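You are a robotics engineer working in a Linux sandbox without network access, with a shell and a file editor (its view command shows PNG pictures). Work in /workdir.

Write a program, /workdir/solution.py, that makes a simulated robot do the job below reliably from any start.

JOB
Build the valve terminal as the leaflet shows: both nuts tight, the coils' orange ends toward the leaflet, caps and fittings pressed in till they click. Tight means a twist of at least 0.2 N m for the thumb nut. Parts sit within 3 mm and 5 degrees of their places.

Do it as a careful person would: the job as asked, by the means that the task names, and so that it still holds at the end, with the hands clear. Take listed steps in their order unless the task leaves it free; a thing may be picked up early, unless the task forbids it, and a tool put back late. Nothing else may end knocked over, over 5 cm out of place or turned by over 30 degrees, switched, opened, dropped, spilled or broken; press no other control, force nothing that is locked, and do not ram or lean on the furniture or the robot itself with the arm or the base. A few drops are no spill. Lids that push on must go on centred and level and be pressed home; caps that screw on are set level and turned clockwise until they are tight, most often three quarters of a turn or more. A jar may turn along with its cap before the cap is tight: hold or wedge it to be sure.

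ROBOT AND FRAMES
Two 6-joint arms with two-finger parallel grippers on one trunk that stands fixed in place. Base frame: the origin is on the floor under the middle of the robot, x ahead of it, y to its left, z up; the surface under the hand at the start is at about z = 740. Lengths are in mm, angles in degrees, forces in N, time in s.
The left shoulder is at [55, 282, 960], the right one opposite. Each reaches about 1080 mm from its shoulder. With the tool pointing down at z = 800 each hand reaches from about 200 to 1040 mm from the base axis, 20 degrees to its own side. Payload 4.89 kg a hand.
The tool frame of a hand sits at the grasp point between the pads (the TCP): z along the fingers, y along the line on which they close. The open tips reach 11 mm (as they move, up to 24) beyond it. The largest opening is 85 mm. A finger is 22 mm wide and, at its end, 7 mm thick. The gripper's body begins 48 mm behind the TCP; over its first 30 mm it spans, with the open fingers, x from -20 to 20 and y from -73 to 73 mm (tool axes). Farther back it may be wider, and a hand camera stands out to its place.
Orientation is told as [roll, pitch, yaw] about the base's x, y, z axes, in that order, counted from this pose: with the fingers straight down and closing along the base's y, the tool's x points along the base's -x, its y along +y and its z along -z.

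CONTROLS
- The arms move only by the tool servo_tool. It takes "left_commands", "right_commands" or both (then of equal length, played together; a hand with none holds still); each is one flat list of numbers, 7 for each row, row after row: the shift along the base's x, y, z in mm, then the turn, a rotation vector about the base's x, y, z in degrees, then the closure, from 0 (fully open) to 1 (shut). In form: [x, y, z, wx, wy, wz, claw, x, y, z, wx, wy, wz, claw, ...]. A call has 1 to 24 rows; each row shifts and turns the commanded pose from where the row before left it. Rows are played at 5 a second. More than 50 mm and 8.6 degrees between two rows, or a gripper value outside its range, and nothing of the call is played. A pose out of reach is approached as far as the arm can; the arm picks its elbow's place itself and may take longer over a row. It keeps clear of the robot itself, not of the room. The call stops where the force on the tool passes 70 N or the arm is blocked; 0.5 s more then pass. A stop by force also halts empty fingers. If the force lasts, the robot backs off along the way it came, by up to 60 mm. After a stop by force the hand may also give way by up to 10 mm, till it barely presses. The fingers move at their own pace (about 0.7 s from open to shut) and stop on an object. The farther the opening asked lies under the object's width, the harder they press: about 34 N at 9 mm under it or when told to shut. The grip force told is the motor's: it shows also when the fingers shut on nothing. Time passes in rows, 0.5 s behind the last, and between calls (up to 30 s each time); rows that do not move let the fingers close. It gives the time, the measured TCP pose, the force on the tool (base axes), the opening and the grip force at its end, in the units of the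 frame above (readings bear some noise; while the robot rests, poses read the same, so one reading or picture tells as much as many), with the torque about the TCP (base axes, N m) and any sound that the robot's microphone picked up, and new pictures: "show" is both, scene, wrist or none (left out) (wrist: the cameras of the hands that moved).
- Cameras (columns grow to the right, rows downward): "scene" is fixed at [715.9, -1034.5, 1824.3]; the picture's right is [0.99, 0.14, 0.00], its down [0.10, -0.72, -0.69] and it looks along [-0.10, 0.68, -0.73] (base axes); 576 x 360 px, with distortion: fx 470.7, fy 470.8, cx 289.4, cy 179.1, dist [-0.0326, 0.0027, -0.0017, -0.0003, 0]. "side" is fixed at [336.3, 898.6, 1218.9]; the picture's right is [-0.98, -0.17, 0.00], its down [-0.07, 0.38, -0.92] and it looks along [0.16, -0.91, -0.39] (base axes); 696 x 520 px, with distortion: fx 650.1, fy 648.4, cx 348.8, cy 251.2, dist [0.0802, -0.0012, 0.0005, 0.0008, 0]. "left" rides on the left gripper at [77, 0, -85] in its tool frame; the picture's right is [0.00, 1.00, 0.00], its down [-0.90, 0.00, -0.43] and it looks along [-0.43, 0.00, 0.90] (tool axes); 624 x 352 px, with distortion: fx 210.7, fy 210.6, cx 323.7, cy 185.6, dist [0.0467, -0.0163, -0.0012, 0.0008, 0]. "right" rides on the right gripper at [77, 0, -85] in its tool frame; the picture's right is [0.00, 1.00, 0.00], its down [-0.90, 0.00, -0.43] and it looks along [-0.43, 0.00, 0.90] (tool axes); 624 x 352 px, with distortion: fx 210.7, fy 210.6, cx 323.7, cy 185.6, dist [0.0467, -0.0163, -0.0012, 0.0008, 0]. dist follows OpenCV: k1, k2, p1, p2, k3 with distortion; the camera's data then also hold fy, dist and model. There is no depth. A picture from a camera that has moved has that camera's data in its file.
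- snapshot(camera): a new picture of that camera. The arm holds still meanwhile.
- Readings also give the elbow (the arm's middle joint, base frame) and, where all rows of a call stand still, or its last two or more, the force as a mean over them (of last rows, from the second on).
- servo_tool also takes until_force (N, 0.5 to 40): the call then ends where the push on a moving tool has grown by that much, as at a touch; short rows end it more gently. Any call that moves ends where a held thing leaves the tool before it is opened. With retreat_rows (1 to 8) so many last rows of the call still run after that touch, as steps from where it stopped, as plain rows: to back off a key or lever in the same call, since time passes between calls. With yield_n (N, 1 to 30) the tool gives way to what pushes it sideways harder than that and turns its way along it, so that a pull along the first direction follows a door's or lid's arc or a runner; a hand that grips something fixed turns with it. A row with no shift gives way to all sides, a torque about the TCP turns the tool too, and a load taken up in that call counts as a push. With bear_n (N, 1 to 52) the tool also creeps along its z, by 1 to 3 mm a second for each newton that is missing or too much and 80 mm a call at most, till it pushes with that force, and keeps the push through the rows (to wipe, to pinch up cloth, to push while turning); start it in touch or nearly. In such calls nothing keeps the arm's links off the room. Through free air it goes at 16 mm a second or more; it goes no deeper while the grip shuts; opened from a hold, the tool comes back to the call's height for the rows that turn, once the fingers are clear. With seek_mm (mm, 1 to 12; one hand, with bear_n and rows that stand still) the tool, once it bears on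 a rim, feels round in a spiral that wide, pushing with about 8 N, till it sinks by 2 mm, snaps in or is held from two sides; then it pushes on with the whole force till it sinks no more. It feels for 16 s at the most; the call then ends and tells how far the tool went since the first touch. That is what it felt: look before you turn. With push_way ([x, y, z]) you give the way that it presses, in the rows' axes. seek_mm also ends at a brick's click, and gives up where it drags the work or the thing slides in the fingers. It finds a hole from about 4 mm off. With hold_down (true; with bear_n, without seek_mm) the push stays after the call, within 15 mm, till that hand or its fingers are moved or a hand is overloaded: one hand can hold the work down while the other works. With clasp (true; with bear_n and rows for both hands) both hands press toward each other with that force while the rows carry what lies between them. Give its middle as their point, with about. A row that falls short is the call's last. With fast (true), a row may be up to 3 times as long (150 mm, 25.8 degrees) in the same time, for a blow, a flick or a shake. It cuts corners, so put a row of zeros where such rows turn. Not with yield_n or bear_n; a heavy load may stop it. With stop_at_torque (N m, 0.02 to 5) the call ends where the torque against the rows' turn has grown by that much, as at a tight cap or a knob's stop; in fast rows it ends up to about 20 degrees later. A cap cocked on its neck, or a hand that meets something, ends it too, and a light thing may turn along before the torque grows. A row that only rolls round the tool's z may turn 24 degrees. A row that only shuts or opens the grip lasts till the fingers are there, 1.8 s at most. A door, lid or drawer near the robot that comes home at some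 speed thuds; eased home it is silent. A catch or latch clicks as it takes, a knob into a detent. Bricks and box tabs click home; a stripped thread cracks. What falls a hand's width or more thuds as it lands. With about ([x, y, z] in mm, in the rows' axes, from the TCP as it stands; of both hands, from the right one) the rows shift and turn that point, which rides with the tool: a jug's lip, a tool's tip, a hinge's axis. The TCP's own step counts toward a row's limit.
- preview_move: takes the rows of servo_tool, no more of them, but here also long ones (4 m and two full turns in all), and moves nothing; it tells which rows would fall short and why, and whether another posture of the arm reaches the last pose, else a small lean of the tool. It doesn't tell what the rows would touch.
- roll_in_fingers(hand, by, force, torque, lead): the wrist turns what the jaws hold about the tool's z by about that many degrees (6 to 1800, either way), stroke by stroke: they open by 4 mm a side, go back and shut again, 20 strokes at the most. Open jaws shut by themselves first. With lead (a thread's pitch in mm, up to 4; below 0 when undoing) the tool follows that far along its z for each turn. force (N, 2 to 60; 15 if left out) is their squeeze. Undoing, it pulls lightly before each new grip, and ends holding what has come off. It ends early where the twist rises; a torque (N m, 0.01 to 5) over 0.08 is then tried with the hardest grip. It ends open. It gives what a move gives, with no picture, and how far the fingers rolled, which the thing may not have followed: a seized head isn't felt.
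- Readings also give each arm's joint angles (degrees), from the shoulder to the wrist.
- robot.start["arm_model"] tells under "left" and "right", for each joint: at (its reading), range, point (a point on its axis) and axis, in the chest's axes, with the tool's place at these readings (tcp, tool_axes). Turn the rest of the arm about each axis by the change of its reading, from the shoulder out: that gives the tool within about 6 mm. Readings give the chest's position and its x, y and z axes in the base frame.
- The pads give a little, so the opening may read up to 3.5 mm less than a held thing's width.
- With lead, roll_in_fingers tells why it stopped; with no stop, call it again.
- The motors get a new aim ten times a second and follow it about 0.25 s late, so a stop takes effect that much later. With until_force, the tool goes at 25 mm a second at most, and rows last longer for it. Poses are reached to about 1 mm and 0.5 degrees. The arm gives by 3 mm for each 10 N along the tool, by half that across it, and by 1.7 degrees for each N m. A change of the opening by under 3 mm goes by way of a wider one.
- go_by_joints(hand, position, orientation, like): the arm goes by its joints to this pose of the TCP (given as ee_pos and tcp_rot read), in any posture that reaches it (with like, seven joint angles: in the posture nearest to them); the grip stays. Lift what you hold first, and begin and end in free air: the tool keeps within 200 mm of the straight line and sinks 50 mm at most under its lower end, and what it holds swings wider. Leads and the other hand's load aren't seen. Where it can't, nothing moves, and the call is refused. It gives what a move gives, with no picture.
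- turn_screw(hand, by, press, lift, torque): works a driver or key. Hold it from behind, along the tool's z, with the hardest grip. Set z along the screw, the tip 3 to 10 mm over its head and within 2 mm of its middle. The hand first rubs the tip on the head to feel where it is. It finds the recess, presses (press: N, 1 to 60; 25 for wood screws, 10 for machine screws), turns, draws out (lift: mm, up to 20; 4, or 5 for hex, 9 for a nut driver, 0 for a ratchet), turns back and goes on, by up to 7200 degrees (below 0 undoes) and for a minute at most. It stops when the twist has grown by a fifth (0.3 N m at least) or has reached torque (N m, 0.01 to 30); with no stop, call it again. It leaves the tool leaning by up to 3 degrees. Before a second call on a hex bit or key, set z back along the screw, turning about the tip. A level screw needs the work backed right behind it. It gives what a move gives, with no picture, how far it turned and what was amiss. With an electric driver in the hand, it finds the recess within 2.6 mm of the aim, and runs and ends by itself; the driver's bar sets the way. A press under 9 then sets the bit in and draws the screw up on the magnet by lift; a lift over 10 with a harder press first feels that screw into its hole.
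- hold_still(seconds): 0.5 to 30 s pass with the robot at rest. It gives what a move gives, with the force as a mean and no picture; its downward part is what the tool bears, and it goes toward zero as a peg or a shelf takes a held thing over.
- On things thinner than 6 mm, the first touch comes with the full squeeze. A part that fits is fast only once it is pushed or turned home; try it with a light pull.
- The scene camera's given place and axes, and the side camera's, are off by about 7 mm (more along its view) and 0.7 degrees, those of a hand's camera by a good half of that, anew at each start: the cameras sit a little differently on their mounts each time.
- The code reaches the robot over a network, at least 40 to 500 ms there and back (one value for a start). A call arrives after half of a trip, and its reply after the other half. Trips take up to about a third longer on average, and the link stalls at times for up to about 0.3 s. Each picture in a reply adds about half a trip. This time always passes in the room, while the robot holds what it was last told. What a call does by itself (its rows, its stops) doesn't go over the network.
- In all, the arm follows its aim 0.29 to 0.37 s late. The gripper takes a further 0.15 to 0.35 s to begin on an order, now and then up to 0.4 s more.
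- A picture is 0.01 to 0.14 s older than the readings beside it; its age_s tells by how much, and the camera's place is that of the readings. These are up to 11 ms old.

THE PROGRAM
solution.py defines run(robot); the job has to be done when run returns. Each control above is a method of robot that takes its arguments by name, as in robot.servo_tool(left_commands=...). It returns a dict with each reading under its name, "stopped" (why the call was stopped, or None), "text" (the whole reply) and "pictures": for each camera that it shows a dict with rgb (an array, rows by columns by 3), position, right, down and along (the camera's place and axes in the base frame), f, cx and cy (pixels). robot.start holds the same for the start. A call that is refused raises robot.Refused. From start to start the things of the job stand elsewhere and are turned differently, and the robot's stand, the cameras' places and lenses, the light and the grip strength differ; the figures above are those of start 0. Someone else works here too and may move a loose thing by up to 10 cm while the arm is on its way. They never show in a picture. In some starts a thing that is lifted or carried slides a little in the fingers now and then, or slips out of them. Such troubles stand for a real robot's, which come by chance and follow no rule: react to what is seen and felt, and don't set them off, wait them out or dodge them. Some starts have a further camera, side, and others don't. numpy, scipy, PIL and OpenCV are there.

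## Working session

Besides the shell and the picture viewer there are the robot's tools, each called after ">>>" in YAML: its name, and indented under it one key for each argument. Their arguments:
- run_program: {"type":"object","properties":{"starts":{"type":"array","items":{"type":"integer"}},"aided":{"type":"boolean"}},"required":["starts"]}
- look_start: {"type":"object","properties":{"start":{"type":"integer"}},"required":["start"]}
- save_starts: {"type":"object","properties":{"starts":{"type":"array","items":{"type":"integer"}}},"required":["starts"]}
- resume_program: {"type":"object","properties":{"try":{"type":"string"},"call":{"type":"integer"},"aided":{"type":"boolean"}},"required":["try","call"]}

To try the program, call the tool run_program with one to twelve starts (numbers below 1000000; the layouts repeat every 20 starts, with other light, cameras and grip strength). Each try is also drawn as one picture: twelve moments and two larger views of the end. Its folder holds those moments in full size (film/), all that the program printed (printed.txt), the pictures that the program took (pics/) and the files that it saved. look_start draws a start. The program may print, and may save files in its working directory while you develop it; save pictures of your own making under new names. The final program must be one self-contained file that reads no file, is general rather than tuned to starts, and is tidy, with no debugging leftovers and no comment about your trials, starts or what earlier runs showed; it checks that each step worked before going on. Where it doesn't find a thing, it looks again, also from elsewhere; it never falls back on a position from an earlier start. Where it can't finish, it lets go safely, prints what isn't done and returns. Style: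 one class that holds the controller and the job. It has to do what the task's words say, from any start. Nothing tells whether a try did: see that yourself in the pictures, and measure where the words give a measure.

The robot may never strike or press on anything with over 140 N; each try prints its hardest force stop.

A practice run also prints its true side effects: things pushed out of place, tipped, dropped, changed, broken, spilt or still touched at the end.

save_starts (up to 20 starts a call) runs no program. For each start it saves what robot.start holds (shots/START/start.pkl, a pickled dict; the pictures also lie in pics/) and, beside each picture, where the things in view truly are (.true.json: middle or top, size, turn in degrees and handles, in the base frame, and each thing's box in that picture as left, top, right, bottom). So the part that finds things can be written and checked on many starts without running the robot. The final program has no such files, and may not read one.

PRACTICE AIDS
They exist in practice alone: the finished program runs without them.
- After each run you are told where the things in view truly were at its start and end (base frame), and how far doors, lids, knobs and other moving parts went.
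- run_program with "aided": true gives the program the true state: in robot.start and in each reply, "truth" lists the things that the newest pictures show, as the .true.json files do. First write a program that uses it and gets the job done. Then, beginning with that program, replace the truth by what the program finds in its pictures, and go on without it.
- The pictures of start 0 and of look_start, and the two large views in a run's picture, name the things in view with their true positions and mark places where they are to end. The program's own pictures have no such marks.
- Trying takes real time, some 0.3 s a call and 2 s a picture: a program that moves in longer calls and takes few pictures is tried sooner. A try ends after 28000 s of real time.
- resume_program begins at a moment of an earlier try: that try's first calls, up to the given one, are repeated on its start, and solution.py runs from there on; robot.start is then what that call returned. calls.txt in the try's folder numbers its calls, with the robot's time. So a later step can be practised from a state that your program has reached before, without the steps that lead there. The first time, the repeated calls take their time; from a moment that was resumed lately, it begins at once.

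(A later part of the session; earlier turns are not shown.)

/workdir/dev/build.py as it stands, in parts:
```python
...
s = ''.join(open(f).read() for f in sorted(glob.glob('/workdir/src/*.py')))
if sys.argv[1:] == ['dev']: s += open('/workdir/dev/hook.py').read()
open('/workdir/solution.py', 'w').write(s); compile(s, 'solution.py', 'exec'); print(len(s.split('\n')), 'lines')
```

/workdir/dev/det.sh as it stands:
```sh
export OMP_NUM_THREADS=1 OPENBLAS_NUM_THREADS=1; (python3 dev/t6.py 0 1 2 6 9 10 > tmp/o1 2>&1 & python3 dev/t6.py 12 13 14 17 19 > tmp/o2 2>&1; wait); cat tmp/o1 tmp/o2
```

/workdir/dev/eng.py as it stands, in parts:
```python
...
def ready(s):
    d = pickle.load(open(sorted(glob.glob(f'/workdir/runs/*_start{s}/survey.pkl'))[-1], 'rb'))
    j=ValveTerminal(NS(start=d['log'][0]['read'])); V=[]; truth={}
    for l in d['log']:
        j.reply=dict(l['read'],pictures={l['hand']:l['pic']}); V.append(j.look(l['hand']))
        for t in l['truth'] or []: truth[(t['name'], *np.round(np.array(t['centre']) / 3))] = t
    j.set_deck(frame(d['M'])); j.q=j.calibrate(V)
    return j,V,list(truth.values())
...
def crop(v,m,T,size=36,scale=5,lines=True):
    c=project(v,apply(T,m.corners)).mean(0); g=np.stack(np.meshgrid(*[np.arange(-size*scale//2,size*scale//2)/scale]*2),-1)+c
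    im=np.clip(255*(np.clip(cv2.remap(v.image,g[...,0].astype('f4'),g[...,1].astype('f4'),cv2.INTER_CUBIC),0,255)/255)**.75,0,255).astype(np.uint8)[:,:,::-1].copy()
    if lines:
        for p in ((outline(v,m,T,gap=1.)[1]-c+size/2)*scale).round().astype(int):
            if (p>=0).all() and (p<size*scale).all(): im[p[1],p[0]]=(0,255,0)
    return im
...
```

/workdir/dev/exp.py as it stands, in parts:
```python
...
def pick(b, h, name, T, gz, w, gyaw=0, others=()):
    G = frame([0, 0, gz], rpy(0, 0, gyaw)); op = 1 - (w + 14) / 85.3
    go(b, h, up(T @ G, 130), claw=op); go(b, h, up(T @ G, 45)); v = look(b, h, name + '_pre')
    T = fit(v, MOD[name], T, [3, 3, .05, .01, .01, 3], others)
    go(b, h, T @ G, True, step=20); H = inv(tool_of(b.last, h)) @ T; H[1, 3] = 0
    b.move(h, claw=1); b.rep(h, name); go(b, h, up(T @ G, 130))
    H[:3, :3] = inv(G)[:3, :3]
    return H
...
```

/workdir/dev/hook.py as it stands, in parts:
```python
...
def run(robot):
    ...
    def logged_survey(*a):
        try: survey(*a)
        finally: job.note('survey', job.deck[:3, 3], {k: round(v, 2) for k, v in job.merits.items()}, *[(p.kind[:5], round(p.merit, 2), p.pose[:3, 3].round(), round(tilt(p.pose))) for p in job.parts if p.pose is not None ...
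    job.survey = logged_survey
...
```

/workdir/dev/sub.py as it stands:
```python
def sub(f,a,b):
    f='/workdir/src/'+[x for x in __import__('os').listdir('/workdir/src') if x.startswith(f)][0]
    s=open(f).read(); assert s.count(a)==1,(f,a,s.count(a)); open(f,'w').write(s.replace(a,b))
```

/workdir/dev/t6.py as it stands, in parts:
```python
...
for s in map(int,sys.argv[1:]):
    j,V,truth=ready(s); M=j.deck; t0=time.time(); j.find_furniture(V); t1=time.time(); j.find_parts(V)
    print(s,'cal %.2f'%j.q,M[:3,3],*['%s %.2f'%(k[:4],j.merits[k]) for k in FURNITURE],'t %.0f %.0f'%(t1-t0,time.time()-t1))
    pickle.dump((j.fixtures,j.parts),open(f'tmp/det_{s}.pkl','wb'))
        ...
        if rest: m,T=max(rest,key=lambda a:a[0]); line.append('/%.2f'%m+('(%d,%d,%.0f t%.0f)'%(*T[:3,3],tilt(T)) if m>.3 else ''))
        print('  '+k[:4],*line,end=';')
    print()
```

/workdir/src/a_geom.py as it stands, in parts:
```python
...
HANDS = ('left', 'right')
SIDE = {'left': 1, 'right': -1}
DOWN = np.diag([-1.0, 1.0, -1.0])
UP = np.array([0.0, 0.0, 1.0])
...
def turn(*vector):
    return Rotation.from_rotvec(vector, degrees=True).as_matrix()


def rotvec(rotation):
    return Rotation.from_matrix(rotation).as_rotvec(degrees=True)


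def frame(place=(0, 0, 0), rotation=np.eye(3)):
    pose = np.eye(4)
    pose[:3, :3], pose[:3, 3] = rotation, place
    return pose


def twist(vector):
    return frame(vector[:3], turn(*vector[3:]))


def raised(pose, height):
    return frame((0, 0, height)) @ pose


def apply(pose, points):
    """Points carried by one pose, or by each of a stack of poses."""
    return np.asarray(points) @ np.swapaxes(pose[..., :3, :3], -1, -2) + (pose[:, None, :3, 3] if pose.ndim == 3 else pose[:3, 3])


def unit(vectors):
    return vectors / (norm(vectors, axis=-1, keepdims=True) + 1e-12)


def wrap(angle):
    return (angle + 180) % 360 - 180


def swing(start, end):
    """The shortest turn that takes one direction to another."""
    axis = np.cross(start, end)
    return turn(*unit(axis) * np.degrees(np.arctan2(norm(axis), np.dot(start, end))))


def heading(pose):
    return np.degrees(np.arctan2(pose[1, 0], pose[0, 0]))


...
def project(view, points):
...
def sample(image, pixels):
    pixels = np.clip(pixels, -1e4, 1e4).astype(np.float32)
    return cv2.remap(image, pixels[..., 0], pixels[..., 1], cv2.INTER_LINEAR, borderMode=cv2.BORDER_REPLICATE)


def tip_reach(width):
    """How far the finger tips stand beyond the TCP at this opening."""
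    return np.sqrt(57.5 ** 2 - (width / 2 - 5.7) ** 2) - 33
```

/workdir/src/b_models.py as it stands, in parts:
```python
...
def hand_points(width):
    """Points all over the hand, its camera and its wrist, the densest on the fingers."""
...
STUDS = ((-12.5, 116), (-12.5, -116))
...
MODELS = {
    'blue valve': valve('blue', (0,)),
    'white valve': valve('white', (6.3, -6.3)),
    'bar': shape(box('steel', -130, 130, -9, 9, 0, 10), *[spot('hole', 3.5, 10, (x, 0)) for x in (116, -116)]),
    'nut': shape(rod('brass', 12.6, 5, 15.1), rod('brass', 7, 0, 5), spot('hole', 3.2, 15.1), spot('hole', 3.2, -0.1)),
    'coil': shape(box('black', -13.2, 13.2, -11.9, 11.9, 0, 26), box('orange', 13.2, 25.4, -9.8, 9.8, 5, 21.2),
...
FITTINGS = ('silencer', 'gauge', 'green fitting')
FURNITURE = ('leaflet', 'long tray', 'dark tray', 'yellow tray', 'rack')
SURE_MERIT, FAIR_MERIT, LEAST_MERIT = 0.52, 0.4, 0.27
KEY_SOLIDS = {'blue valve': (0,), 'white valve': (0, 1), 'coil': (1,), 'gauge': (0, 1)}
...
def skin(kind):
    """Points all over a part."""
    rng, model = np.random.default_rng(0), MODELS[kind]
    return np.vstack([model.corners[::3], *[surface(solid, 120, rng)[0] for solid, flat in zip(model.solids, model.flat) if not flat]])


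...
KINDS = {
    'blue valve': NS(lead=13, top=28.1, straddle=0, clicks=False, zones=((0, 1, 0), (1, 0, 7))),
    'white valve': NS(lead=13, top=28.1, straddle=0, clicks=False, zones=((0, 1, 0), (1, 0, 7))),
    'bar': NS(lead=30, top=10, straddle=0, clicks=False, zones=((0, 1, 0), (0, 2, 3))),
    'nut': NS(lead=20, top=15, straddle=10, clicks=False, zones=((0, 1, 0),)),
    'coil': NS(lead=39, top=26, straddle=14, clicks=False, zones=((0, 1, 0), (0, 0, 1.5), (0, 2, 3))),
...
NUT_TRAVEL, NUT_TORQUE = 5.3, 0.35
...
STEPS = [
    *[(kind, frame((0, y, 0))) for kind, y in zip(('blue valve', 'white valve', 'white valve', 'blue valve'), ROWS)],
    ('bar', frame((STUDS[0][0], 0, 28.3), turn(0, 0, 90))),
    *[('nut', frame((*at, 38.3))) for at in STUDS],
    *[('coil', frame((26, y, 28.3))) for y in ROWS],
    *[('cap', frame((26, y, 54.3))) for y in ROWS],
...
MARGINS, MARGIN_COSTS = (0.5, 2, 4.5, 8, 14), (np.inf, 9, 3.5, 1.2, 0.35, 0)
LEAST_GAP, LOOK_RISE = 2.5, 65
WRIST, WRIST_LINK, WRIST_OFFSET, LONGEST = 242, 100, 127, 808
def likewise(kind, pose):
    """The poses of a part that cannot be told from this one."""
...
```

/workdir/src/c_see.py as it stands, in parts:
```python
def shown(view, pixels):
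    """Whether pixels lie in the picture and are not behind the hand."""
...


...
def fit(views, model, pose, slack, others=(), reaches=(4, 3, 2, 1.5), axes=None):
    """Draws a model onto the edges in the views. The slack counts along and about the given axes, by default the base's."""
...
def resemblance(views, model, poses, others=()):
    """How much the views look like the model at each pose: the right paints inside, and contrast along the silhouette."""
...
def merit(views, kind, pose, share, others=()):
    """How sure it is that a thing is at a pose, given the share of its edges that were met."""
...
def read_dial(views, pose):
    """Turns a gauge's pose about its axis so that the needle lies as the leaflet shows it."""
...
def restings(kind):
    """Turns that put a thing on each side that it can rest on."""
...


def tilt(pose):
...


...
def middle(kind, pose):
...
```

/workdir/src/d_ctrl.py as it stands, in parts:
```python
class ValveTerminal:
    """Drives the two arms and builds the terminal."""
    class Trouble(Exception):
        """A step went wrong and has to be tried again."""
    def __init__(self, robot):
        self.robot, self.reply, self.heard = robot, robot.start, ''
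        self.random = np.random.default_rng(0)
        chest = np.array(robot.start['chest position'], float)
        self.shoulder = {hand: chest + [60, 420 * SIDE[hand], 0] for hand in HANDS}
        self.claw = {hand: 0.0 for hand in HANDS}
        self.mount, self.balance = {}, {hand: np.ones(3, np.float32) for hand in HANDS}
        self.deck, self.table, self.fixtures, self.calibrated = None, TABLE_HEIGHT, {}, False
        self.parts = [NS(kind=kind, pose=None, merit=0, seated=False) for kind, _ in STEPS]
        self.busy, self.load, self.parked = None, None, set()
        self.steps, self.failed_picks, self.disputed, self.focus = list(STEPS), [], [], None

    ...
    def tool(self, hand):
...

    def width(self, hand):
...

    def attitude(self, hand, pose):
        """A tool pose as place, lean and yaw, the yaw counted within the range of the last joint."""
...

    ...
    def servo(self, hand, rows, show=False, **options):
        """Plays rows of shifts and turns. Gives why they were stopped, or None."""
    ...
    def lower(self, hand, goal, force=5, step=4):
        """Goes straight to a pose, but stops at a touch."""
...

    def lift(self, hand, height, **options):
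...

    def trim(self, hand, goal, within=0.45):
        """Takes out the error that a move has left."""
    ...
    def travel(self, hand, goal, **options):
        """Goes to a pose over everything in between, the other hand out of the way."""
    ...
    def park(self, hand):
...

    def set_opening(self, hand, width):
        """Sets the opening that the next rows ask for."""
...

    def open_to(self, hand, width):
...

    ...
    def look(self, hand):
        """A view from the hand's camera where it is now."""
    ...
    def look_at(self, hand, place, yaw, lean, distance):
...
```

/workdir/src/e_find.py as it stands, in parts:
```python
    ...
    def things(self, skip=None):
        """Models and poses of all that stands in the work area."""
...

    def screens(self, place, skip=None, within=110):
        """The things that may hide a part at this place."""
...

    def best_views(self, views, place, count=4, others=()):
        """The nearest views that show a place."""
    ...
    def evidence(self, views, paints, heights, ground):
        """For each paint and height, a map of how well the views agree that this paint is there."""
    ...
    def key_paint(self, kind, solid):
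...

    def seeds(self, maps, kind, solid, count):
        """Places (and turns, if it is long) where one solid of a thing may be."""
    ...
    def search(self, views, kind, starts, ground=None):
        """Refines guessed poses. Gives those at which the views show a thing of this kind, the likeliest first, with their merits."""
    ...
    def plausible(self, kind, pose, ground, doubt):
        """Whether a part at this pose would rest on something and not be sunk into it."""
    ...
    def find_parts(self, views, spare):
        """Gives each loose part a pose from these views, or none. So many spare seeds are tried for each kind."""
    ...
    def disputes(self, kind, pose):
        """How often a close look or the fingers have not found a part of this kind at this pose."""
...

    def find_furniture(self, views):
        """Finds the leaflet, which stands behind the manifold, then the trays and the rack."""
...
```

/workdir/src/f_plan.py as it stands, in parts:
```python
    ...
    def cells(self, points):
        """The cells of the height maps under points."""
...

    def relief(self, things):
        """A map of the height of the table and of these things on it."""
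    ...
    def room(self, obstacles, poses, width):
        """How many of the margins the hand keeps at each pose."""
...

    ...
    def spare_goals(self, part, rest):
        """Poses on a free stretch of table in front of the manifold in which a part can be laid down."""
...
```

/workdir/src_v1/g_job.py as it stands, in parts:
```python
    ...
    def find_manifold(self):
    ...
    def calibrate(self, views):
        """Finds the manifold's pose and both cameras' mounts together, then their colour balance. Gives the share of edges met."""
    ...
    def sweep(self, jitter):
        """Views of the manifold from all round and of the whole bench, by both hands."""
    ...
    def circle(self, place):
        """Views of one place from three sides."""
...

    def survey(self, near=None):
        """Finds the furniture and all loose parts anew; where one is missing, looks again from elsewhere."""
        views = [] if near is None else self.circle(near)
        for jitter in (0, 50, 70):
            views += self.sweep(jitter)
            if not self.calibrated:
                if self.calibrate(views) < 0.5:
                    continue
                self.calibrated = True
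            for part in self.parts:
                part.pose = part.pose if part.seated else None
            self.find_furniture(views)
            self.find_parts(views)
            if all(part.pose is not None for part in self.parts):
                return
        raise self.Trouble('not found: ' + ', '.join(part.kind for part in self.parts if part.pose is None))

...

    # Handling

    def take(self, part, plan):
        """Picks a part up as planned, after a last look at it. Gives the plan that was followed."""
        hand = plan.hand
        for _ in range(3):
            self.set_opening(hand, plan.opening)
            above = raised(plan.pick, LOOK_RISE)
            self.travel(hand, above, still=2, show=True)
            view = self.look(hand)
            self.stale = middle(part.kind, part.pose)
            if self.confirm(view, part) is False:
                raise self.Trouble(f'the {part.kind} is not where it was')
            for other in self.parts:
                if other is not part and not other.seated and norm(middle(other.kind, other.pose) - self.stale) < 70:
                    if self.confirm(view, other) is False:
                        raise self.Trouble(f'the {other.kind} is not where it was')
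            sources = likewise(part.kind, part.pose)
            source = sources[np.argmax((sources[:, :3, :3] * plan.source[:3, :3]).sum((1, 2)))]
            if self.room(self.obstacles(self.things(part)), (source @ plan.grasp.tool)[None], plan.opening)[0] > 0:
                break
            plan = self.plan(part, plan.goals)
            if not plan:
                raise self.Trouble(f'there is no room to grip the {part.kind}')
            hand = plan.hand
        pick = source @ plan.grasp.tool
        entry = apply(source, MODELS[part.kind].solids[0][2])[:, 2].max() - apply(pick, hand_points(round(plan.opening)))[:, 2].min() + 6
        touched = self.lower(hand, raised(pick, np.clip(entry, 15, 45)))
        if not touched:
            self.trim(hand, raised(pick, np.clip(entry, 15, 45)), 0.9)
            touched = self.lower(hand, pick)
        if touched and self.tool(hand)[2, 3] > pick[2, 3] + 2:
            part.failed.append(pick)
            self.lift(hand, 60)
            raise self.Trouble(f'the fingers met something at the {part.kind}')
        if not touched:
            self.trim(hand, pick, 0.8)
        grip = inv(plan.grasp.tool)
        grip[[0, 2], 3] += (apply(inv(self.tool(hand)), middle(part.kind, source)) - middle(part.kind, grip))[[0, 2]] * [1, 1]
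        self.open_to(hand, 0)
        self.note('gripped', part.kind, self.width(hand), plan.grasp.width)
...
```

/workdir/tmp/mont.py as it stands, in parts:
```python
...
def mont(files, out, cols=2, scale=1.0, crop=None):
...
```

```bash
cd /workdir; python3 - <<'EOF'
import sys; sys.path.insert(0,'dev')
from sub import sub
s=open('src/g_job.py').read(); a=s.index('    def survey(')
open('src/g_job.py','w').write(s[:a]+'''    def survey(self):
        """Finds the furniture and all loose parts anew; where one is missing or in doubt, looks again from elsewhere."""
        views = [] if self.focus is None else self.circle(self.focus)
        loose = [part for part in self.parts if not part.seated]
        for jitter, spare in ((0, 5), (50, 10), (70, 15)):
            views += self.sweep(jitter)
            self.calibrated = self.calibrated or self.calibrate(views) > 0.5
            if self.calibrated:
                self.find_furniture(views)
                self.find_parts(views, spare)
                doubtful = [part for part in loose if part.pose is not None and (part.merit < SURE_MERIT or tilt(part.pose) > 1)]
                for part in doubtful:
                    views += self.circle(middle(part.kind, part.pose))
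                if doubtful:
                    self.find_parts(views, spare)
                if all(part.merit > FAIR_MERIT for part in loose):
                    break
        if not self.calibrated:
            raise self.Trouble('the cameras cannot be calibrated on the manifold')
        self.focus = None

    def dispute(self, part, why):
        """Notes that a part is not as it was believed to be."""
        self.disputed.append((part.kind, part.pose))
        self.focus, part.seated = middle(part.kind, part.pose), False
        raise self.Trouble(f'the {part.kind} {why}')

    def confirm(self, view, part):
        """Checks in a close view, if that shows the place, that a part lies where it is believed to, and refines its pose."""
        others = self.screens(part.pose[:3, 3], part)
        if self.best_views([view], middle(part.kind, part.pose), others=others):
            resting = abs(part.pose[2, :3]).max() > 0.9999 or abs(part.pose[2, 2]) < 0.01
            slack = [3, 3, 0.05, 0.05, 0.05, 4] if resting else [1.5, 1.5, 0.3, 1, 1, 2]
            pose, share = fit([view], MODELS[part.kind], part.pose, slack, others, (6, 4, 3, 2, 1.5))
            value = merit([view], part.kind, pose, share, others)
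            self.note('confirm', part.kind, round(value, 2), round(share, 2), (pose - part.pose)[:3, 3].round(1))
            if value < 0.3 / (1 + 2 * self.disputes(part.kind, part.pose)):
                self.dispute(part, 'is not where it was')
            part.pose = pose

    def note(self, *items):
        pass
''')
open('src/h_hand.py','w').write('''
    # Handling

    def aim(self, part, plan):
        """Goes over a part and looks at it and its neighbours once more. Gives the plan, made to fit what is seen."""
        for _ in range(3):
            self.set_opening(plan.hand, plan.opening)
            self.travel(plan.hand, raised(plan.pick, LOOK_RISE), still=2, show=True)
            view, place = self.look(plan.hand), middle(part.kind, part.pose)
            for other in self.parts:
                if other.pose is not None and not other.seated and norm(middle(other.kind, other.pose) - place) < 70:
                    self.confirm(view, other)
            sources = likewise(part.kind, part.pose)
            plan.source = sources[np.argmax((sources[:, :3, :3] * plan.source[:3, :3]).sum((1, 2)))]
            plan.pick = plan.source @ plan.grasp.tool
            if self.room(self.obstacles(self.things(part)), plan.pick[None], plan.opening)[0] > 0:
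                return plan
            plan = self.plan(part, plan.goals)
            if not plan:
                break
        raise self.Trouble(f'there is no room to grip the {part.kind}')

    def take(self, part, plan):
        """Picks a part up. Gives the plan that was followed."""
        plan = self.aim(part, plan)
        hand, pick, self.focus = plan.hand, plan.pick, middle(part.kind, part.pose)
        top = apply(plan.source, np.vstack(MODELS[part.kind].solids[0][1:]))[:, 2].max()
        entry = raised(pick, np.clip(top + 6 - apply(pick, hand_points(round(plan.opening)))[:, 2].min(), 15, 45))
        for pose in (entry, pick):
            if not self.lower(hand, pose):
                self.trim(hand, pose, 0.8)
            elif self.tool(hand)[2, 3] > pick[2, 3] + 2:
                self.failed_picks.append(pick)
                self.dispute(part, 'could not be reached: the fingers met something')
        grip = inv(plan.grasp.tool)
        grip[[0, 2], 3] += (apply(inv(self.tool(hand)), middle(part.kind, plan.source)) - middle(part.kind, grip))[[0, 2]]
        self.open_to(hand, 0)
        self.note('gripped', part.kind, self.width(hand), round(plan.grasp.width, 1))
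        if -4.5 < self.width(hand) - plan.grasp.width < 2.5:
            self.load, pose, part.pose = NS(hand=hand, part=part, grip=grip, width=self.width(hand)), part.pose, None
            if not self.lift(hand, 20, step=5, still=0, until_force=20):
                return plan
            self.load, part.pose = None, pose
        self.failed_picks.append(pick)
        self.open_to(hand, plan.opening)
        self.dispute(part, 'could not be taken')

    def check_grip(self):
        """Sees where the held part sits in the fingers; it may have slid or swung between the pads."""
        load = self.load
        view, kind = self.look(load.hand), load.part.kind
        model, pose = MODELS[kind], view.tool @ load.grip
        axes = frame(middle(kind, pose), view.tool[:3, :3])
        worth = lambda option: merit([view], kind, *option)
        kept = fit([view], model, pose, [0.7, 0.2, 0.15, 0.05, 0.3, 0.1], axes=axes)
        steps = self.random.normal(size=(400, 6)) * [4, 0, 4, 0, 9, 0] * self.random.random((400, 1))
        trials = np.array([axes @ twist(step) @ inv(axes) @ pose for step in steps])
        starts = [pose, *trials[np.argsort(-resemblance([view], model, trials))[:4]]]
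        slid = max((fit([view], model, start, [3, 0.2, 3, 0.05, 6, 0.1], axes=axes) for start in starts), key=worth)
        self.note('in hand', kind, *[(round(worth(o), 2), round(o[1], 2), (inv(axes) @ o[0] @ inv(pose) @ axes)[:3, 3].round(1), rotvec((inv(axes) @ o[0] @ inv(pose) @ axes)[:3, :3])[1].round(1)) for o in (kept, slid)])
        pose = (slid if worth(slid) > 1.2 * worth(kept) else kept)[0]
        load.grip = inv(view.tool) @ (read_dial([view], pose) if kind == 'gauge' else pose)

    def hover(self, goal, goals, height):
        """Brings the held part over its goal, by what a look at it shows. Gives the goal, which may be another of the same worth."""
        load = self.load
        first = raised(goal, height + 5) @ inv(load.grip)
        self.travel(load.hand, first, still=2, show=True)
        self.check_grip()
        costs = self.costs(load.hand, self.obstacles(self.things()), np.concatenate([goal[None], goals]) @ inv(load.grip), load.width, height)
        if not np.isfinite(costs[0]) and np.isfinite(costs.min()):
            goal = goals[costs.argmin() - 1]
        second = raised(goal, height + 5) @ inv(load.grip)
        if norm(rotvec(first[:3, :3].T @ second[:3, :3])) > 6:
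            self.travel(load.hand, second)
        self.trim(load.hand, raised(second, -5))
        return goal

    def let_go(self):
        """Opens the fingers and rises. The part is then believed to be where it was held. Gives a view of it."""
        load, self.load = self.load, None
        load.part.pose = self.tool(load.hand) @ load.grip
        self.open_to(load.hand, load.width + 2 * LEAST_GAP + 2)
        self.lift(load.hand, 20, step=7, still=0)
        self.lift(load.hand, 40, step=20, still=2, show=True)
        return self.look(load.hand)

    def gap(self, goal):
        """How far the held part still is above its goal."""
        return (self.tool(self.load.hand) @ self.load.grip - goal)[2, 3]

    def press(self, hand, force, **options):
        """Pushes straight down with a force, then eases off."""
        self.servo(hand, [[0] * 6] * 4, bear_n=force, push_way=[0, 0, -1], **options)

    def insert(self, plan):
        """Lowers the held part onto its seat; where it is caught on the way, feels for the hole, or lifts it and aims again."""
        load, goal = self.load, plan.goal
        hand, part, spec = load.hand, load.part, KINDS[load.part.kind]
        resting = NUT_TRAVEL if part.kind == 'nut' else 0
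        clicked = lambda: spec.clicks and 'snap' in self.heard
        home = lambda: self.gap(goal) < resting + 1.8 or clicked()
        for attempt in range(3):
            goal, self.heard = self.hover(goal, plan.goals, spec.lead), ''
            self.focus = goal[:3, 3]
            self.lower(hand, raised(goal, resting - 3) @ inv(load.grip), force=4, step=2.5)
            self.note('lowered', part.kind, round(self.gap(goal), 1), self.heard)
            for _ in range(3):
                if not home():
                    self.press(hand, 16 if spec.clicks else 10, seek_mm=2.5 + attempt)
                    self.note('sought', part.kind, round(self.gap(goal), 1), self.heard)
            if home():
                break
            self.lift(hand, spec.lead + 5 - self.gap(goal), step=6)
        else:
            raise self.Trouble(f'the {part.kind} does not go onto its seat')
        if spec.clicks and not clicked():
            self.press(hand, 25)
            self.note('pressed', part.kind, round(self.gap(goal), 1), self.heard)
        view = self.let_go()
        part.pose = raised(goal, resting)
        if not self.seen_home([view], part) or spec.clicks and not clicked():
            self.push_home(part)

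    def inspect(self, views, part):
        """Looks for a part at its seat. Gives the merit, and how far above the seat and how far turned it is seen."""
        others = self.screens(part.pose[:3, 3], part)
        pose, share = fit(views, MODELS[part.kind], part.pose, [0.3, 0.3, 4, 0.1, 0.1, 6], others)
        found = merit(views, part.kind, pose, share, others), pose[2, 3] - part.pose[2, 3], wrap(heading(pose) - heading(part.pose))
        self.note('inspect', part.kind, np.round(found, 2))
        return found

    def seen_home(self, views, part):
        value, rise, _ = self.inspect(views, part)
        return value > 0.3 and abs(rise) < 2

    def come_over(self, part, poses, opening):
        """Brings the better hand, open so far, over the best of these tool poses at a part. Gives the hand and the pose, or None."""
        obstacles = self.obstacles(self.things(part))
        costs = np.array([self.costs(hand, obstacles, poses, opening - 2 * LEAST_GAP, 30) - 0.5 * (hand == self.busy) for hand in HANDS])
        if np.isfinite(costs.min()):
            index, which = np.unravel_index(costs.argmin(), costs.shape)
            self.set_opening(HANDS[index], opening)
            self.travel(HANDS[index], raised(poses[which], 22))
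            self.trim(HANDS[index], raised(poses[which], 22), 0.7)
            return HANDS[index], poses[which]

    def push_home(self, part):
        """Pushes on top of a part with the finger tips, where they can get at it, and feels whether it is then at its seat's height."""
        spec = KINDS[part.kind]
        tips = frame((0, 0, spec.top + tip_reach(spec.straddle)), DOWN)
        chosen = self.come_over(part, likewise('nut', part.pose) @ tips, spec.straddle)
        if chosen:
            hand, pose = chosen
            self.heard = ''
            if self.lower(hand, raised(pose, -4), force=4, step=2.5):
                self.press(hand, 30 if spec.clicks else 8)
            rise = self.tool(hand)[2, 3] - pose[2, 3]
            self.note('pushed', part.kind, round(rise, 1), self.heard)
            self.lift(hand, 30)
            if abs(rise) > 2.2:
                self.dispute(part, 'is not on its seat')

    def tighten(self, part):
        """Runs a nut down its stud till the twist rises, and checks that it has come all the way."""
        part.pose = self.deck @ part.seat
        chosen = self.come_over(part, likewise('nut', part.pose) @ frame((0, 0, 31.5), DOWN), 36)
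        if not chosen:
            self.dispute(part, 'cannot be got at')
        hand, pose = chosen
        if self.lower(hand, pose):
            self.dispute(part, 'cannot be got at')
        for _ in range(6):
            self.trim(hand, frame(pose[:3, 3], swing(self.tool(hand)[:3, 2], -UP) @ self.tool(hand)[:3, :3]), 0.7)
            self.reply = self.robot.roll_in_fingers(hand=hand, by=1080, lead=1, torque=NUT_TORQUE)
            self.set_opening(hand, self.width(hand))
            if 'rose to the torque' in self.reply['text']:
                break
        else:
            self.dispute(part, 'does not get tight')
        self.lift(hand, 60, still=2, show=True)
        if not self.seen_home([self.look(hand)], part):
            self.push_home(part)

    def square(self, part):
        """Turns a coil straight on its tube by shutting the fingers on its flat sides."""
        chosen = self.come_over(part, likewise('bar', part.pose) @ frame((0, 0, 36), DOWN), 40)
        if chosen:
            hand, pose = chosen
            if not self.lower(hand, pose):
                self.trim(hand, pose)
                self.open_to(hand, 20)
                self.open_to(hand, 34)
            self.lift(hand, 40)

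    def lay_aside(self, part):
        """Lays a part on free table, nearer to upright if it is not. Gives whether that could be planned."""
        rests = sorted(restings(part.kind), key=lambda rest: -rest[2, 2])
        if part.kind in FITTINGS and tilt(part.pose) > 30:
            rests = rests[1:2] + rests[:1]
        for rest in rests:
            plan = rest[2, 2] > -0.5 and self.plan(part, self.spare_goals(part, rest))
            if plan:
                self.set_down(self.take(part, plan))
                return True
        return False

    def set_down(self, plan):
        load = self.load
        goal = self.hover(plan.goal, plan.goals, 12)
        self.lower(load.hand, raised(goal, -4) @ inv(load.grip), force=2, step=1.5)
        view = self.let_go()
        load.part.pose = goal
        self.confirm(view, load.part)

    def drag(self, part, goals):
        """Slides a part, with shut finger tips on its top, to where it can be gripped. Gives whether there is such a place."""
        obstacles, centre = self.obstacles(self.things(part)), middle(part.kind, part.pose)
        fixed = self.relief([(MODELS[name], pose) for name, pose in self.fixtures.items()] + [(MODELS[other.kind], other.pose) for other in self.parts if other.seated])
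        standing = self.relief([(MODELS[other.kind], other.pose) for other in self.parts if other is not part and other.pose is not None and other.kind in FITTINGS])
        points, top = apply(part.pose, skin(part.kind)), apply(part.pose, np.vstack(MODELS[part.kind].solids[0][1:]))[:, 2].max()
        points = points[points[:, 2] < points[:, 2].min() + 12]
        pushes = np.array([frame([*centre[:2], top + tip_reach(0)], turn(0, 0, yaw) @ DOWN) for yaw in range(-180, 180, 15)])
        options, best = [], None
        for distance, bearing in product((8, 14, 20, 26, 32, 40, 55), range(0, 360, 30)):
            shift = turn(0, 0, bearing)[:, 0] * distance
            swept = points + np.linspace(0.3, 1, 12)[:, None, None] * shift
            blocked = [(ground[self.cells(swept)] > swept[..., 2] + 2).any() for ground in (fixed, standing, obstacles.top)]
            if not blocked[0]:
                options.append((distance / 15 + 8 * blocked[1] + 3 * blocked[2], shift))
        for cost, shift in sorted(options, key=lambda option: option[0]):
            if best and cost + 4 > best[0]:
                break
            plan = self.plan(part, goals, frame(shift) @ part.pose, obstacles)
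            for hand in HANDS if plan else ():
                costs = sum(self.costs(hand, obstacles, frame(share * shift) @ pushes, -2 * LEAST_GAP, 30) for share in (0, 0.5, 1)) / 6
                if cost + plan.cost + costs.min() < (best[0] if best else np.inf):
                    best = cost + plan.cost + costs.min(), hand, pushes[costs.argmin()], shift
        if not best:
            return False
        _, hand, push, shift = best
        self.note('drag', part.kind, hand, shift.round(), round(best[0], 1))
        self.set_opening(hand, 0)
        self.travel(hand, raised(push, 50), still=2, show=True)
        self.confirm(self.look(hand), part)
        self.lower(hand, raised(push, 15))
        self.trim(hand, raised(push, 15), 0.8)
        if not self.lower(hand, raised(push, -5), force=4, step=2.5):
            self.dispute(part, 'is not under the fingers')
        count = int(norm(shift) / 3) + 1
        self.servo(hand, [[0] * 6] * 3 + [[*(shift + unit(shift)) / count, 0, 0, 0]] * count, bear_n=8)
        self.lift(hand, 30)
        views, start, part.pose, self.focus = self.circle(centre + shift), part.pose, None, centre
        found = self.search(views, part.kind, [[np.array([frame(share * shift) @ start for share in np.linspace(0, 1.1, 12)])]], obstacles.top)
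        if not found or found[0][1] < FAIR_MERIT:
            raise self.Trouble(f'the {part.kind} is not where it was slid to')
        part.pose = found[0][0]
        return True

    # The job

    def over_seat(self, part, goals):
        """Whether a loose part has come to stand on or in this seat, and has not been found amiss there."""
        offsets = inv(goals) @ part.pose
        near = (norm(offsets[:, :2, 3], axis=1) < 3) & (abs(offsets[:, 2, 3] - 3) < 6) & (np.trace(offsets[:, :3, :3], axis1=1, axis2=2) > 2.95)
        return near.any() and self.disputes(part.kind, goals[0]) < 2

    def fill(self, slot):
        """Brings a part of the right kind to a seat, by way of a better place if it cannot be brought directly."""
        kind, goals = slot.kind, likewise(slot.kind, self.deck @ slot.seat)
        for attempt in range(6):
            loose = [part for part in self.parts if part.kind == kind and not part.seated and part.pose is not None]
            loose = [part for part in loose if (abs(apply(inv(self.deck), middle(kind, part.pose))[:2]) < [55, 185]).all()] or loose
            if not loose:
                raise self.Trouble(f'no {kind} is to be seen')
            there = [part for part in loose if self.over_seat(part, goals)]
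            plans = [] if there else [(plan, part) for part in loose for plan in [self.plan(part, goals)] if plan]
            plan, part = min(plans, key=lambda item: item[0].cost) if plans else (None, (there or loose)[0])
            self.note('plan', kind, plan and (plan.hand, round(plan.cost, 1), plan.pick[:3, 3].round(), self.attitude(plan.hand, plan.pick)[3:].round(), self.attitude(plan.hand, plan.goal @ plan.grasp.tool)[3:].round(), round(plan.opening)))
            slot.pose, part.pose = part.pose, slot.pose
            if there:
                slot.pose = goals[0]
                return None if kind == 'nut' else self.push_home(slot)
            if kind == 'bar' and (not plan or plan.cost > 8 and not attempt) and self.drag(slot, goals):
                continue
            if plan:
                return self.insert(self.take(slot, plan))
            if not (self.lay_aside(slot) or self.drag(slot, goals)):
                break
        self.dispute(slot, 'cannot be gripped where it is')

    def audit(self):
        """Looks over all that is seated; pushes home what is in doubt and turns coils straight."""
        views = [self.look_at(self.busy, apply(self.deck, (0, y, 30)), yaw, (0, 0), 190) for y in (120, 0, -120) for yaw in (0, 100 * SIDE[self.busy])]
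        for part in self.parts:
            if part.seated:
                value, rise, turned = self.inspect(self.best_views(views, apply(part.pose, (0, 0, KINDS[part.kind].top))), part)
                if part.kind == 'coil' and (abs(turned) > 2.5 or value < 0.25):
                    self.square(part)
                if value < 0.25 or abs(rise) > 2:
                    self.push_home(part)

    def recover(self):
        """Frees the hand after a trouble and finds everything anew."""
        self.lift(self.busy, 40)
        if self.load:
            load = self.load
            goals = np.concatenate([self.spare_goals(load.part, rest) for rest in restings(load.part.kind)])
            costs = self.costs(load.hand, self.obstacles(self.things()), goals @ inv(load.grip), load.width, 30) + 5 * (1 - goals[:, 2, 2])
            self.set_down(NS(goal=goals[costs.argmin()], goals=goals))
        self.survey()

    def build(self):
        self.find_manifold()
        self.survey()
        troubles, upset = 0, False
        while True:
            try:
                if upset:
                    self.recover()
                upset = False
                for slot in self.parts:
                    if not slot.seated:
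                        self.fill(slot)
                        if slot.kind == 'nut':
                            self.tighten(slot)
                        slot.seated = True
                return self.audit()
            except self.Trouble as trouble:
                print(f'Trouble: {trouble}.')
                troubles, upset = troubles + 1, True
                if troubles > MOST_TROUBLES:
                    raise

    def run(self):
        try:
            self.build()
        except (self.Trouble, self.robot.Refused) as trouble:
            print(f'Giving up: {trouble}.')
        if self.load:
            self.lower(self.load.hand, raised(self.tool(self.load.hand), -300), force=3)
            self.let_go()
        for hand in HANDS:
            self.park(hand)
        missing = [part.kind for part in self.parts if not part.seated]
        print('Not done: ' + ', '.join(missing) + '.' if missing else 'The valve terminal is built.')


def run(robot):
    ValveTerminal(robot).run()
''')
sub('d_',"NS(kind=kind, pose=None, merit=0, seated=False) for kind, _ in STEPS]","NS(kind=kind, seat=seat, pose=None, merit=0, seated=False) for kind, seat in STEPS]")
sub('d_',"self.steps, self.failed_picks, self.disputed, self.focus = list(STEPS), [], [], None","self.failed_picks, self.disputed, self.focus = [], [], None")
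sub('b_',"LEAST_GAP, LOOK_RISE = 2.5, 65","LEAST_GAP, LOOK_RISE, MOST_TROUBLES = 2.5, 65, 15")
sub('b_',"frame((STUDS[0][0], 0, 28.3)","frame((STUDS[0][0], 0, 28.2)")
s=open('dev/hook.py').read()
s=s.replace("{k: round(v, 2) for k, v in job.merits.items()}, *[(p.kind[:5], round(p.merit, 2), p.pose[:3, 3].round(), round(tilt(p.pose))) for p in job.parts if p.pose is not None and not p.seated]","*[p.kind[:3] + (' MISSING' if p.pose is None else ' %.2f' % p.merit + ('(%d,%d,%d t%.0f)' % (*p.pose[:3, 3], tilt(p.pose)) if tilt(p.pose) > 1 or p.merit < .5 or p.pose[2, 3] > 746 else '')) for p in job.parts if not p.seated]")
open('dev/hook.py','w').write(s)
s=open('dev/t6.py').read()
s=s.replace("j.find_parts(V)","j.find_parts(V,5)").replace("*['%s %.2f'%(k[:4],j.merits[k]) for k in FURNITURE],","")
s=s[:s.index("        rest=[")]+s[s.index("        print('  '+k[:4]"):]
open('dev/t6.py','w').write(s)
EOF
python3 dev/build.py dev; sh dev/det.sh; OMP_NUM_THREADS=1 python3 dev/t9.py 19 | tail -8
```

```text
1505 lines
0 cal 0.80 [548.05 -59.99 763.63] t 6 27
  blue 0.72 0.52(517,395,740 t0);  whit 0.66 0.59;  bar 0.77;  nut 0.76 0.71;  coil 0.78 0.68 0.66 0.64;  cap 0.96 0.91 0.87 0.86;  sile 0.75 0.55;  gaug 0.67;  gree 0.60;
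1 cal 0.81 [547.93 -59.92 763.85] t 5 26
  blue 0.77 0.73;  whit 0.61 0.49;  bar 0.79;  nut 0.75 0.66;  coil 0.68 0.62(445,-258,766 t180) 0.61 0.47;  cap 0.95 0.94 0.93 0.92;  sile 0.68 0.64(704,-286,743 t71);  gaug 0.65;  gree 0.56;
2 cal 0.81 [ 647.95 -160.12  763.67] t 4 31
  blue 0.65 0.41(682,324,740 t0);  whit 0.69 0.61;  bar 0.78;  nut 0.76 0.52;  coil 0.82 0.72 0.65 0.59(624,-371,767 t170);  cap 0.83 0.80 0.78 0.76;  sile 0.74 0.68;  gaug 0.54;  gree 0.60;
6 cal 0.75 [597.87 -60.15 764.  ] t 3 30
  blue 0.67 0.62;  whit 0.62 0.41;  bar 0.78;  nut 0.64 0.62;  coil 0.67 0.62 0.59 0.51(583,-337,770 t180);  cap 0.80 0.76 0.66 0.60;  sile 0.57 0.56;  gaug 0.46;  gree 0.57;
9 cal 0.84 [ 647.77 -159.81  763.63] t 5 28
  blue 0.55(834,143,744 t0) 0.33(990,100,753 t90);  whit 0.74 0.64;  bar 0.82;  nut 0.57 0.56;  coil 0.73 0.57(727,-479,770 t180) 0.53 0.49;  cap 0.88 0.78 0.77(793,-99,743 t2) 0.74;  sile 0.65 0.53;  gaug 0.63;  gree 0.61;
10 cal 0.85 [ 598.05 -110.04  764.05] t 5 31
  blue 0.75 0.70;  whit 0.56 0.52;  bar 0.79;  nut 0.67 0.57;  coil 0.63 0.59(664,-399,770 t180) 0.59(445,-192,766 t180) 0.50(602,-398,770 t180);  cap 0.95 0.83 0.81 0.77;  sile 0.66 0.50;  gaug 0.63;  gree 0.55;
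12 cal 0.82 [597.81 -60.05 763.47] t 6 32
  blue 0.67 0.44(549,383,739 t0);  whit 0.65 0.64;  bar 0.77;  nut 0.83 0.77;  coil 0.62 0.54(493,-300,766 t180) 0.54 0.47;  cap 0.97 0.90 0.85 0.83;  sile 0.63 0.62(501,-237,747 t90);  gaug 0.68;  gree 0.54;
13 cal 0.74 [648.   -59.82 763.55] t 4 29
  blue 0.61 0.47;  whit 0.61 0.56;  bar 0.74;  nut 0.62 0.58;  coil 0.73 0.72 0.58 0.51;  cap 0.78 0.72 0.70 0.69;  sile 0.70 0.51;  gaug 0.56;  gree 0.51;
14 cal 0.83 [598.02  -9.95 763.9 ] t 4 25
  blue 0.75 0.63;  whit 0.63 0.59;  bar 0.78;  nut 0.71 0.60;  coil 0.67 0.65 0.52(623,-374,770 t180) 0.51(435,-334,766 t180);  cap 0.96 0.81 0.78 0.65;  sile 0.71 0.68;  gaug 0.62;  gree 0.60;
17 cal 0.76 [ 597.8  -110.14  763.81] t 4 32
  blue 0.68 0.43(722,319,740 t0);  whit 0.74 0.64;  bar 0.80;  nut 0.65(730,-83,744 t6) 0.44;  coil 0.66 0.57 0.56(497,-260,766 t180) 0.55(657,-461,756 t90);  cap 0.76 0.76 0.73 0.72;  sile 0.49 0.43;  gaug 0.58;  gree MISSING;
19 cal 0.84 [ 597.7  -110.22  763.85] t 4 32
  blue 0.69 0.47(656,331,740 t0);  whit 0.75 0.64;  bar 0.81;  nut 0.78 0.63(797,-301,742 t17);  coil 0.76 0.75 0.72 0.71;  cap 0.99 0.93 0.88 0.86;  sile 0.74 0.55(616,-299,744 t73);  gaug MISSING;  gree 0.60;
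   cap 4 / 4 right 3.9 g1.7 [ 457. -107.  769.] [-0.  0. 20.] [-0. -0. 30.] open 15 6.9s
   cap 3 / 3 right 4.1 g1.7 [493.  53. 769.] [ 0.  0. 37.] [-0. -0. 15.] open 15 5.2s
   cap 2 / 2 right 4.4 g1.7 [772. -45. 773.] [ 0. -0. 25.] [-0. -0. 15.] open 15 3.7s
   cap 1 / 1 right 5.3 g1.7 [ 650. -303.  769.] [ -0.   0. -62.] [-0. -0. 15.] open 10 1.8s
   silencer 2 / 2 right 2.1 g0.5 [ 866. -402.  789.] [ -0.   0. -12.] [-0. -0. 30.] open 15 2.8s
   silencer 1 / 1 right 11.4 g2.5 [ 605. -349.  779.] [27. -6. 77.] [-39. -22. 120.] open 10 1.6s
   gauge missing
   green fitting 1 / 1 right 2.1 g1.0 [ 477. -296.  784.] [-0.  0. -5.] [-0. -0. 45.] open 15 0.4s
```

```bash
cd /workdir; cat > dev/t14.py <<'EOF'
exec(open('dev/eng.py').read())
ims=[]
for s in (10,14):
    j,V,truth=ready(s); j.fixtures,j.parts=pickle.load(open(f'tmp/det_{s}.pkl','rb'))
    for p in j.parts:
        if p.kind=='coil':
            T=p.pose if tilt(p.pose)<90 else p.pose@frame((0,0,26),turn(180,0,0)); near=j.best_views(V,T[:3,3],5); out=[]
            pts=apply(T,np.add((21.2,0,21.2),[[0,0,0],[0,5.5,0],[0,-5.5,0]]))
            for v in near:
                px=project(v,pts); c,*b=sample(v.image,px[None])[0]; el=unit(v.pose[:3,3]-pts[0])[2]
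                out.append('%d/%.1f/%.2f%s'%(norm(v.pose[:3,3]-pts[0]),el,min(norm(c-x)/norm(c+x+10) for x in b),'' if shown(v,px).all() else 'x'))
            print(s,round(tilt(p.pose)),*out); ims+=[crop(v,MODELS['coil'],T,40,4,False) for v in near]
for s,k,at in ((19,'gauge',(963,-390)),(17,'green fitting',None)):
    j,V,truth=ready(s); j.fixtures,j.parts=pickle.load(open(f'tmp/det_{s}.pkl','rb'))
    for p in j.parts: p.pose=None
    g=j.relief(j.things()); maps=j.evidence(V,[j.key_paint(k,x) for x in KEY_SOLIDS.get(k,(0,))],(7,16,27,38,48),g)
    print(s,j.fixtures['leaflet'][:3,3],j.fixtures['rack'][:3,3],[[p.round() for p,_ in j.seeds(maps,k,x,6)] for x in KEY_SOLIDS.get(k,(0,))])
    f=j.search(V,k,j.starts(maps,k,6),None); print([(round(m,2),T[:3,3].round(),round(tilt(T)),j.plausible(k,T,g,5)) for T,m in f[:3]])
    T=f[0][0] if at is None else frame((*at,740))
    ims+=[crop(v,MODELS[k],T,80,2) for v in j.best_views(V,T[:3,3]+[0,0,25],5)]
mont(ims,'tmp/a.png',10)
EOF
python3 dev/t14.py | sed 's/array//g'
```

```text
10 0 256/0.9/0.16 336/0.7/0.05 403/0.6/0.13 425/0.5/0.03x 453/0.5/0.08
10 180 269/0.9/0.17 281/0.8/0.05 341/0.7/0.03 347/0.6/0.01 353/0.6/0.01
10 180 216/0.9/0.17 240/0.8/0.05 255/1.0/0.15 271/0.7/0.02 274/0.7/0.03
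10 180 255/0.9/0.07 281/0.8/0.08 304/0.8/0.05x 319/0.8/0.04 366/0.6/0.03
14 0 199/1.0/0.20 234/0.8/0.09 249/1.0/0.14 252/0.8/0.04 256/0.8/0.06
14 0 245/1.0/0.12 319/0.8/0.17 327/0.6/0.01 388/0.5/0.01 383/0.6/0.05x
14 180 234/1.0/0.17 325/0.7/0.02 353/0.7/0.02 441/0.5/0.02x
14 180 247/1.0/0.06 306/0.8/0.05 478/0.4/0.01 424/0.5/0.02x 421/0.5/0.04x
19 [ 847.85 -110.58  739.88] [ 772.91 -415.64  739.85] [[([ 680., -590.,  788.]), ([ 455., -215.,  747.]), ([ 673., -428.,  756.]), ([ 488., -398.,  747.]), ([288., -58., 778.]), ([798., 247., 747.])], [([ 625., -218.,  767.]), ([625.,  -3., 767.]), ([855.,  82., 788.]), ([ 595., -270.,  767.]), ([ 628., -240.,  767.]), ([565.,  -5., 767.])]]Traceback (most recent call last):
  File "/workdir/dev/t14.py", line 18, in <module>
    f=j.search(V,k,j.starts(maps,k,6),None); print([(round(m,2),T[:3,3].round(),round(tilt(T)),j.plausible(k,T,g,5)) for T,m in f[:3]])
  File "/tmp/engsrc2502.py", line 816, in search
    pose, value = self.settle(near, kind, pose, others, ground)
                  ~~~~~~~~~~~^^^^^^^^^^^^^^^^^^^^^^^^^^^^^^^^^^
  File "/tmp/engsrc2502.py", line 790, in settle
    even = floors and abs(ground[self.cells(apply(trial, skin(kind)))] - self.table - floor).max() < 1
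                          ~~~~~~^^^^^^^^^^^^^^^^^^^^^^^^^^^^^^^^^^^^^^
TypeError: 'NoneType' object is not subscriptable
```

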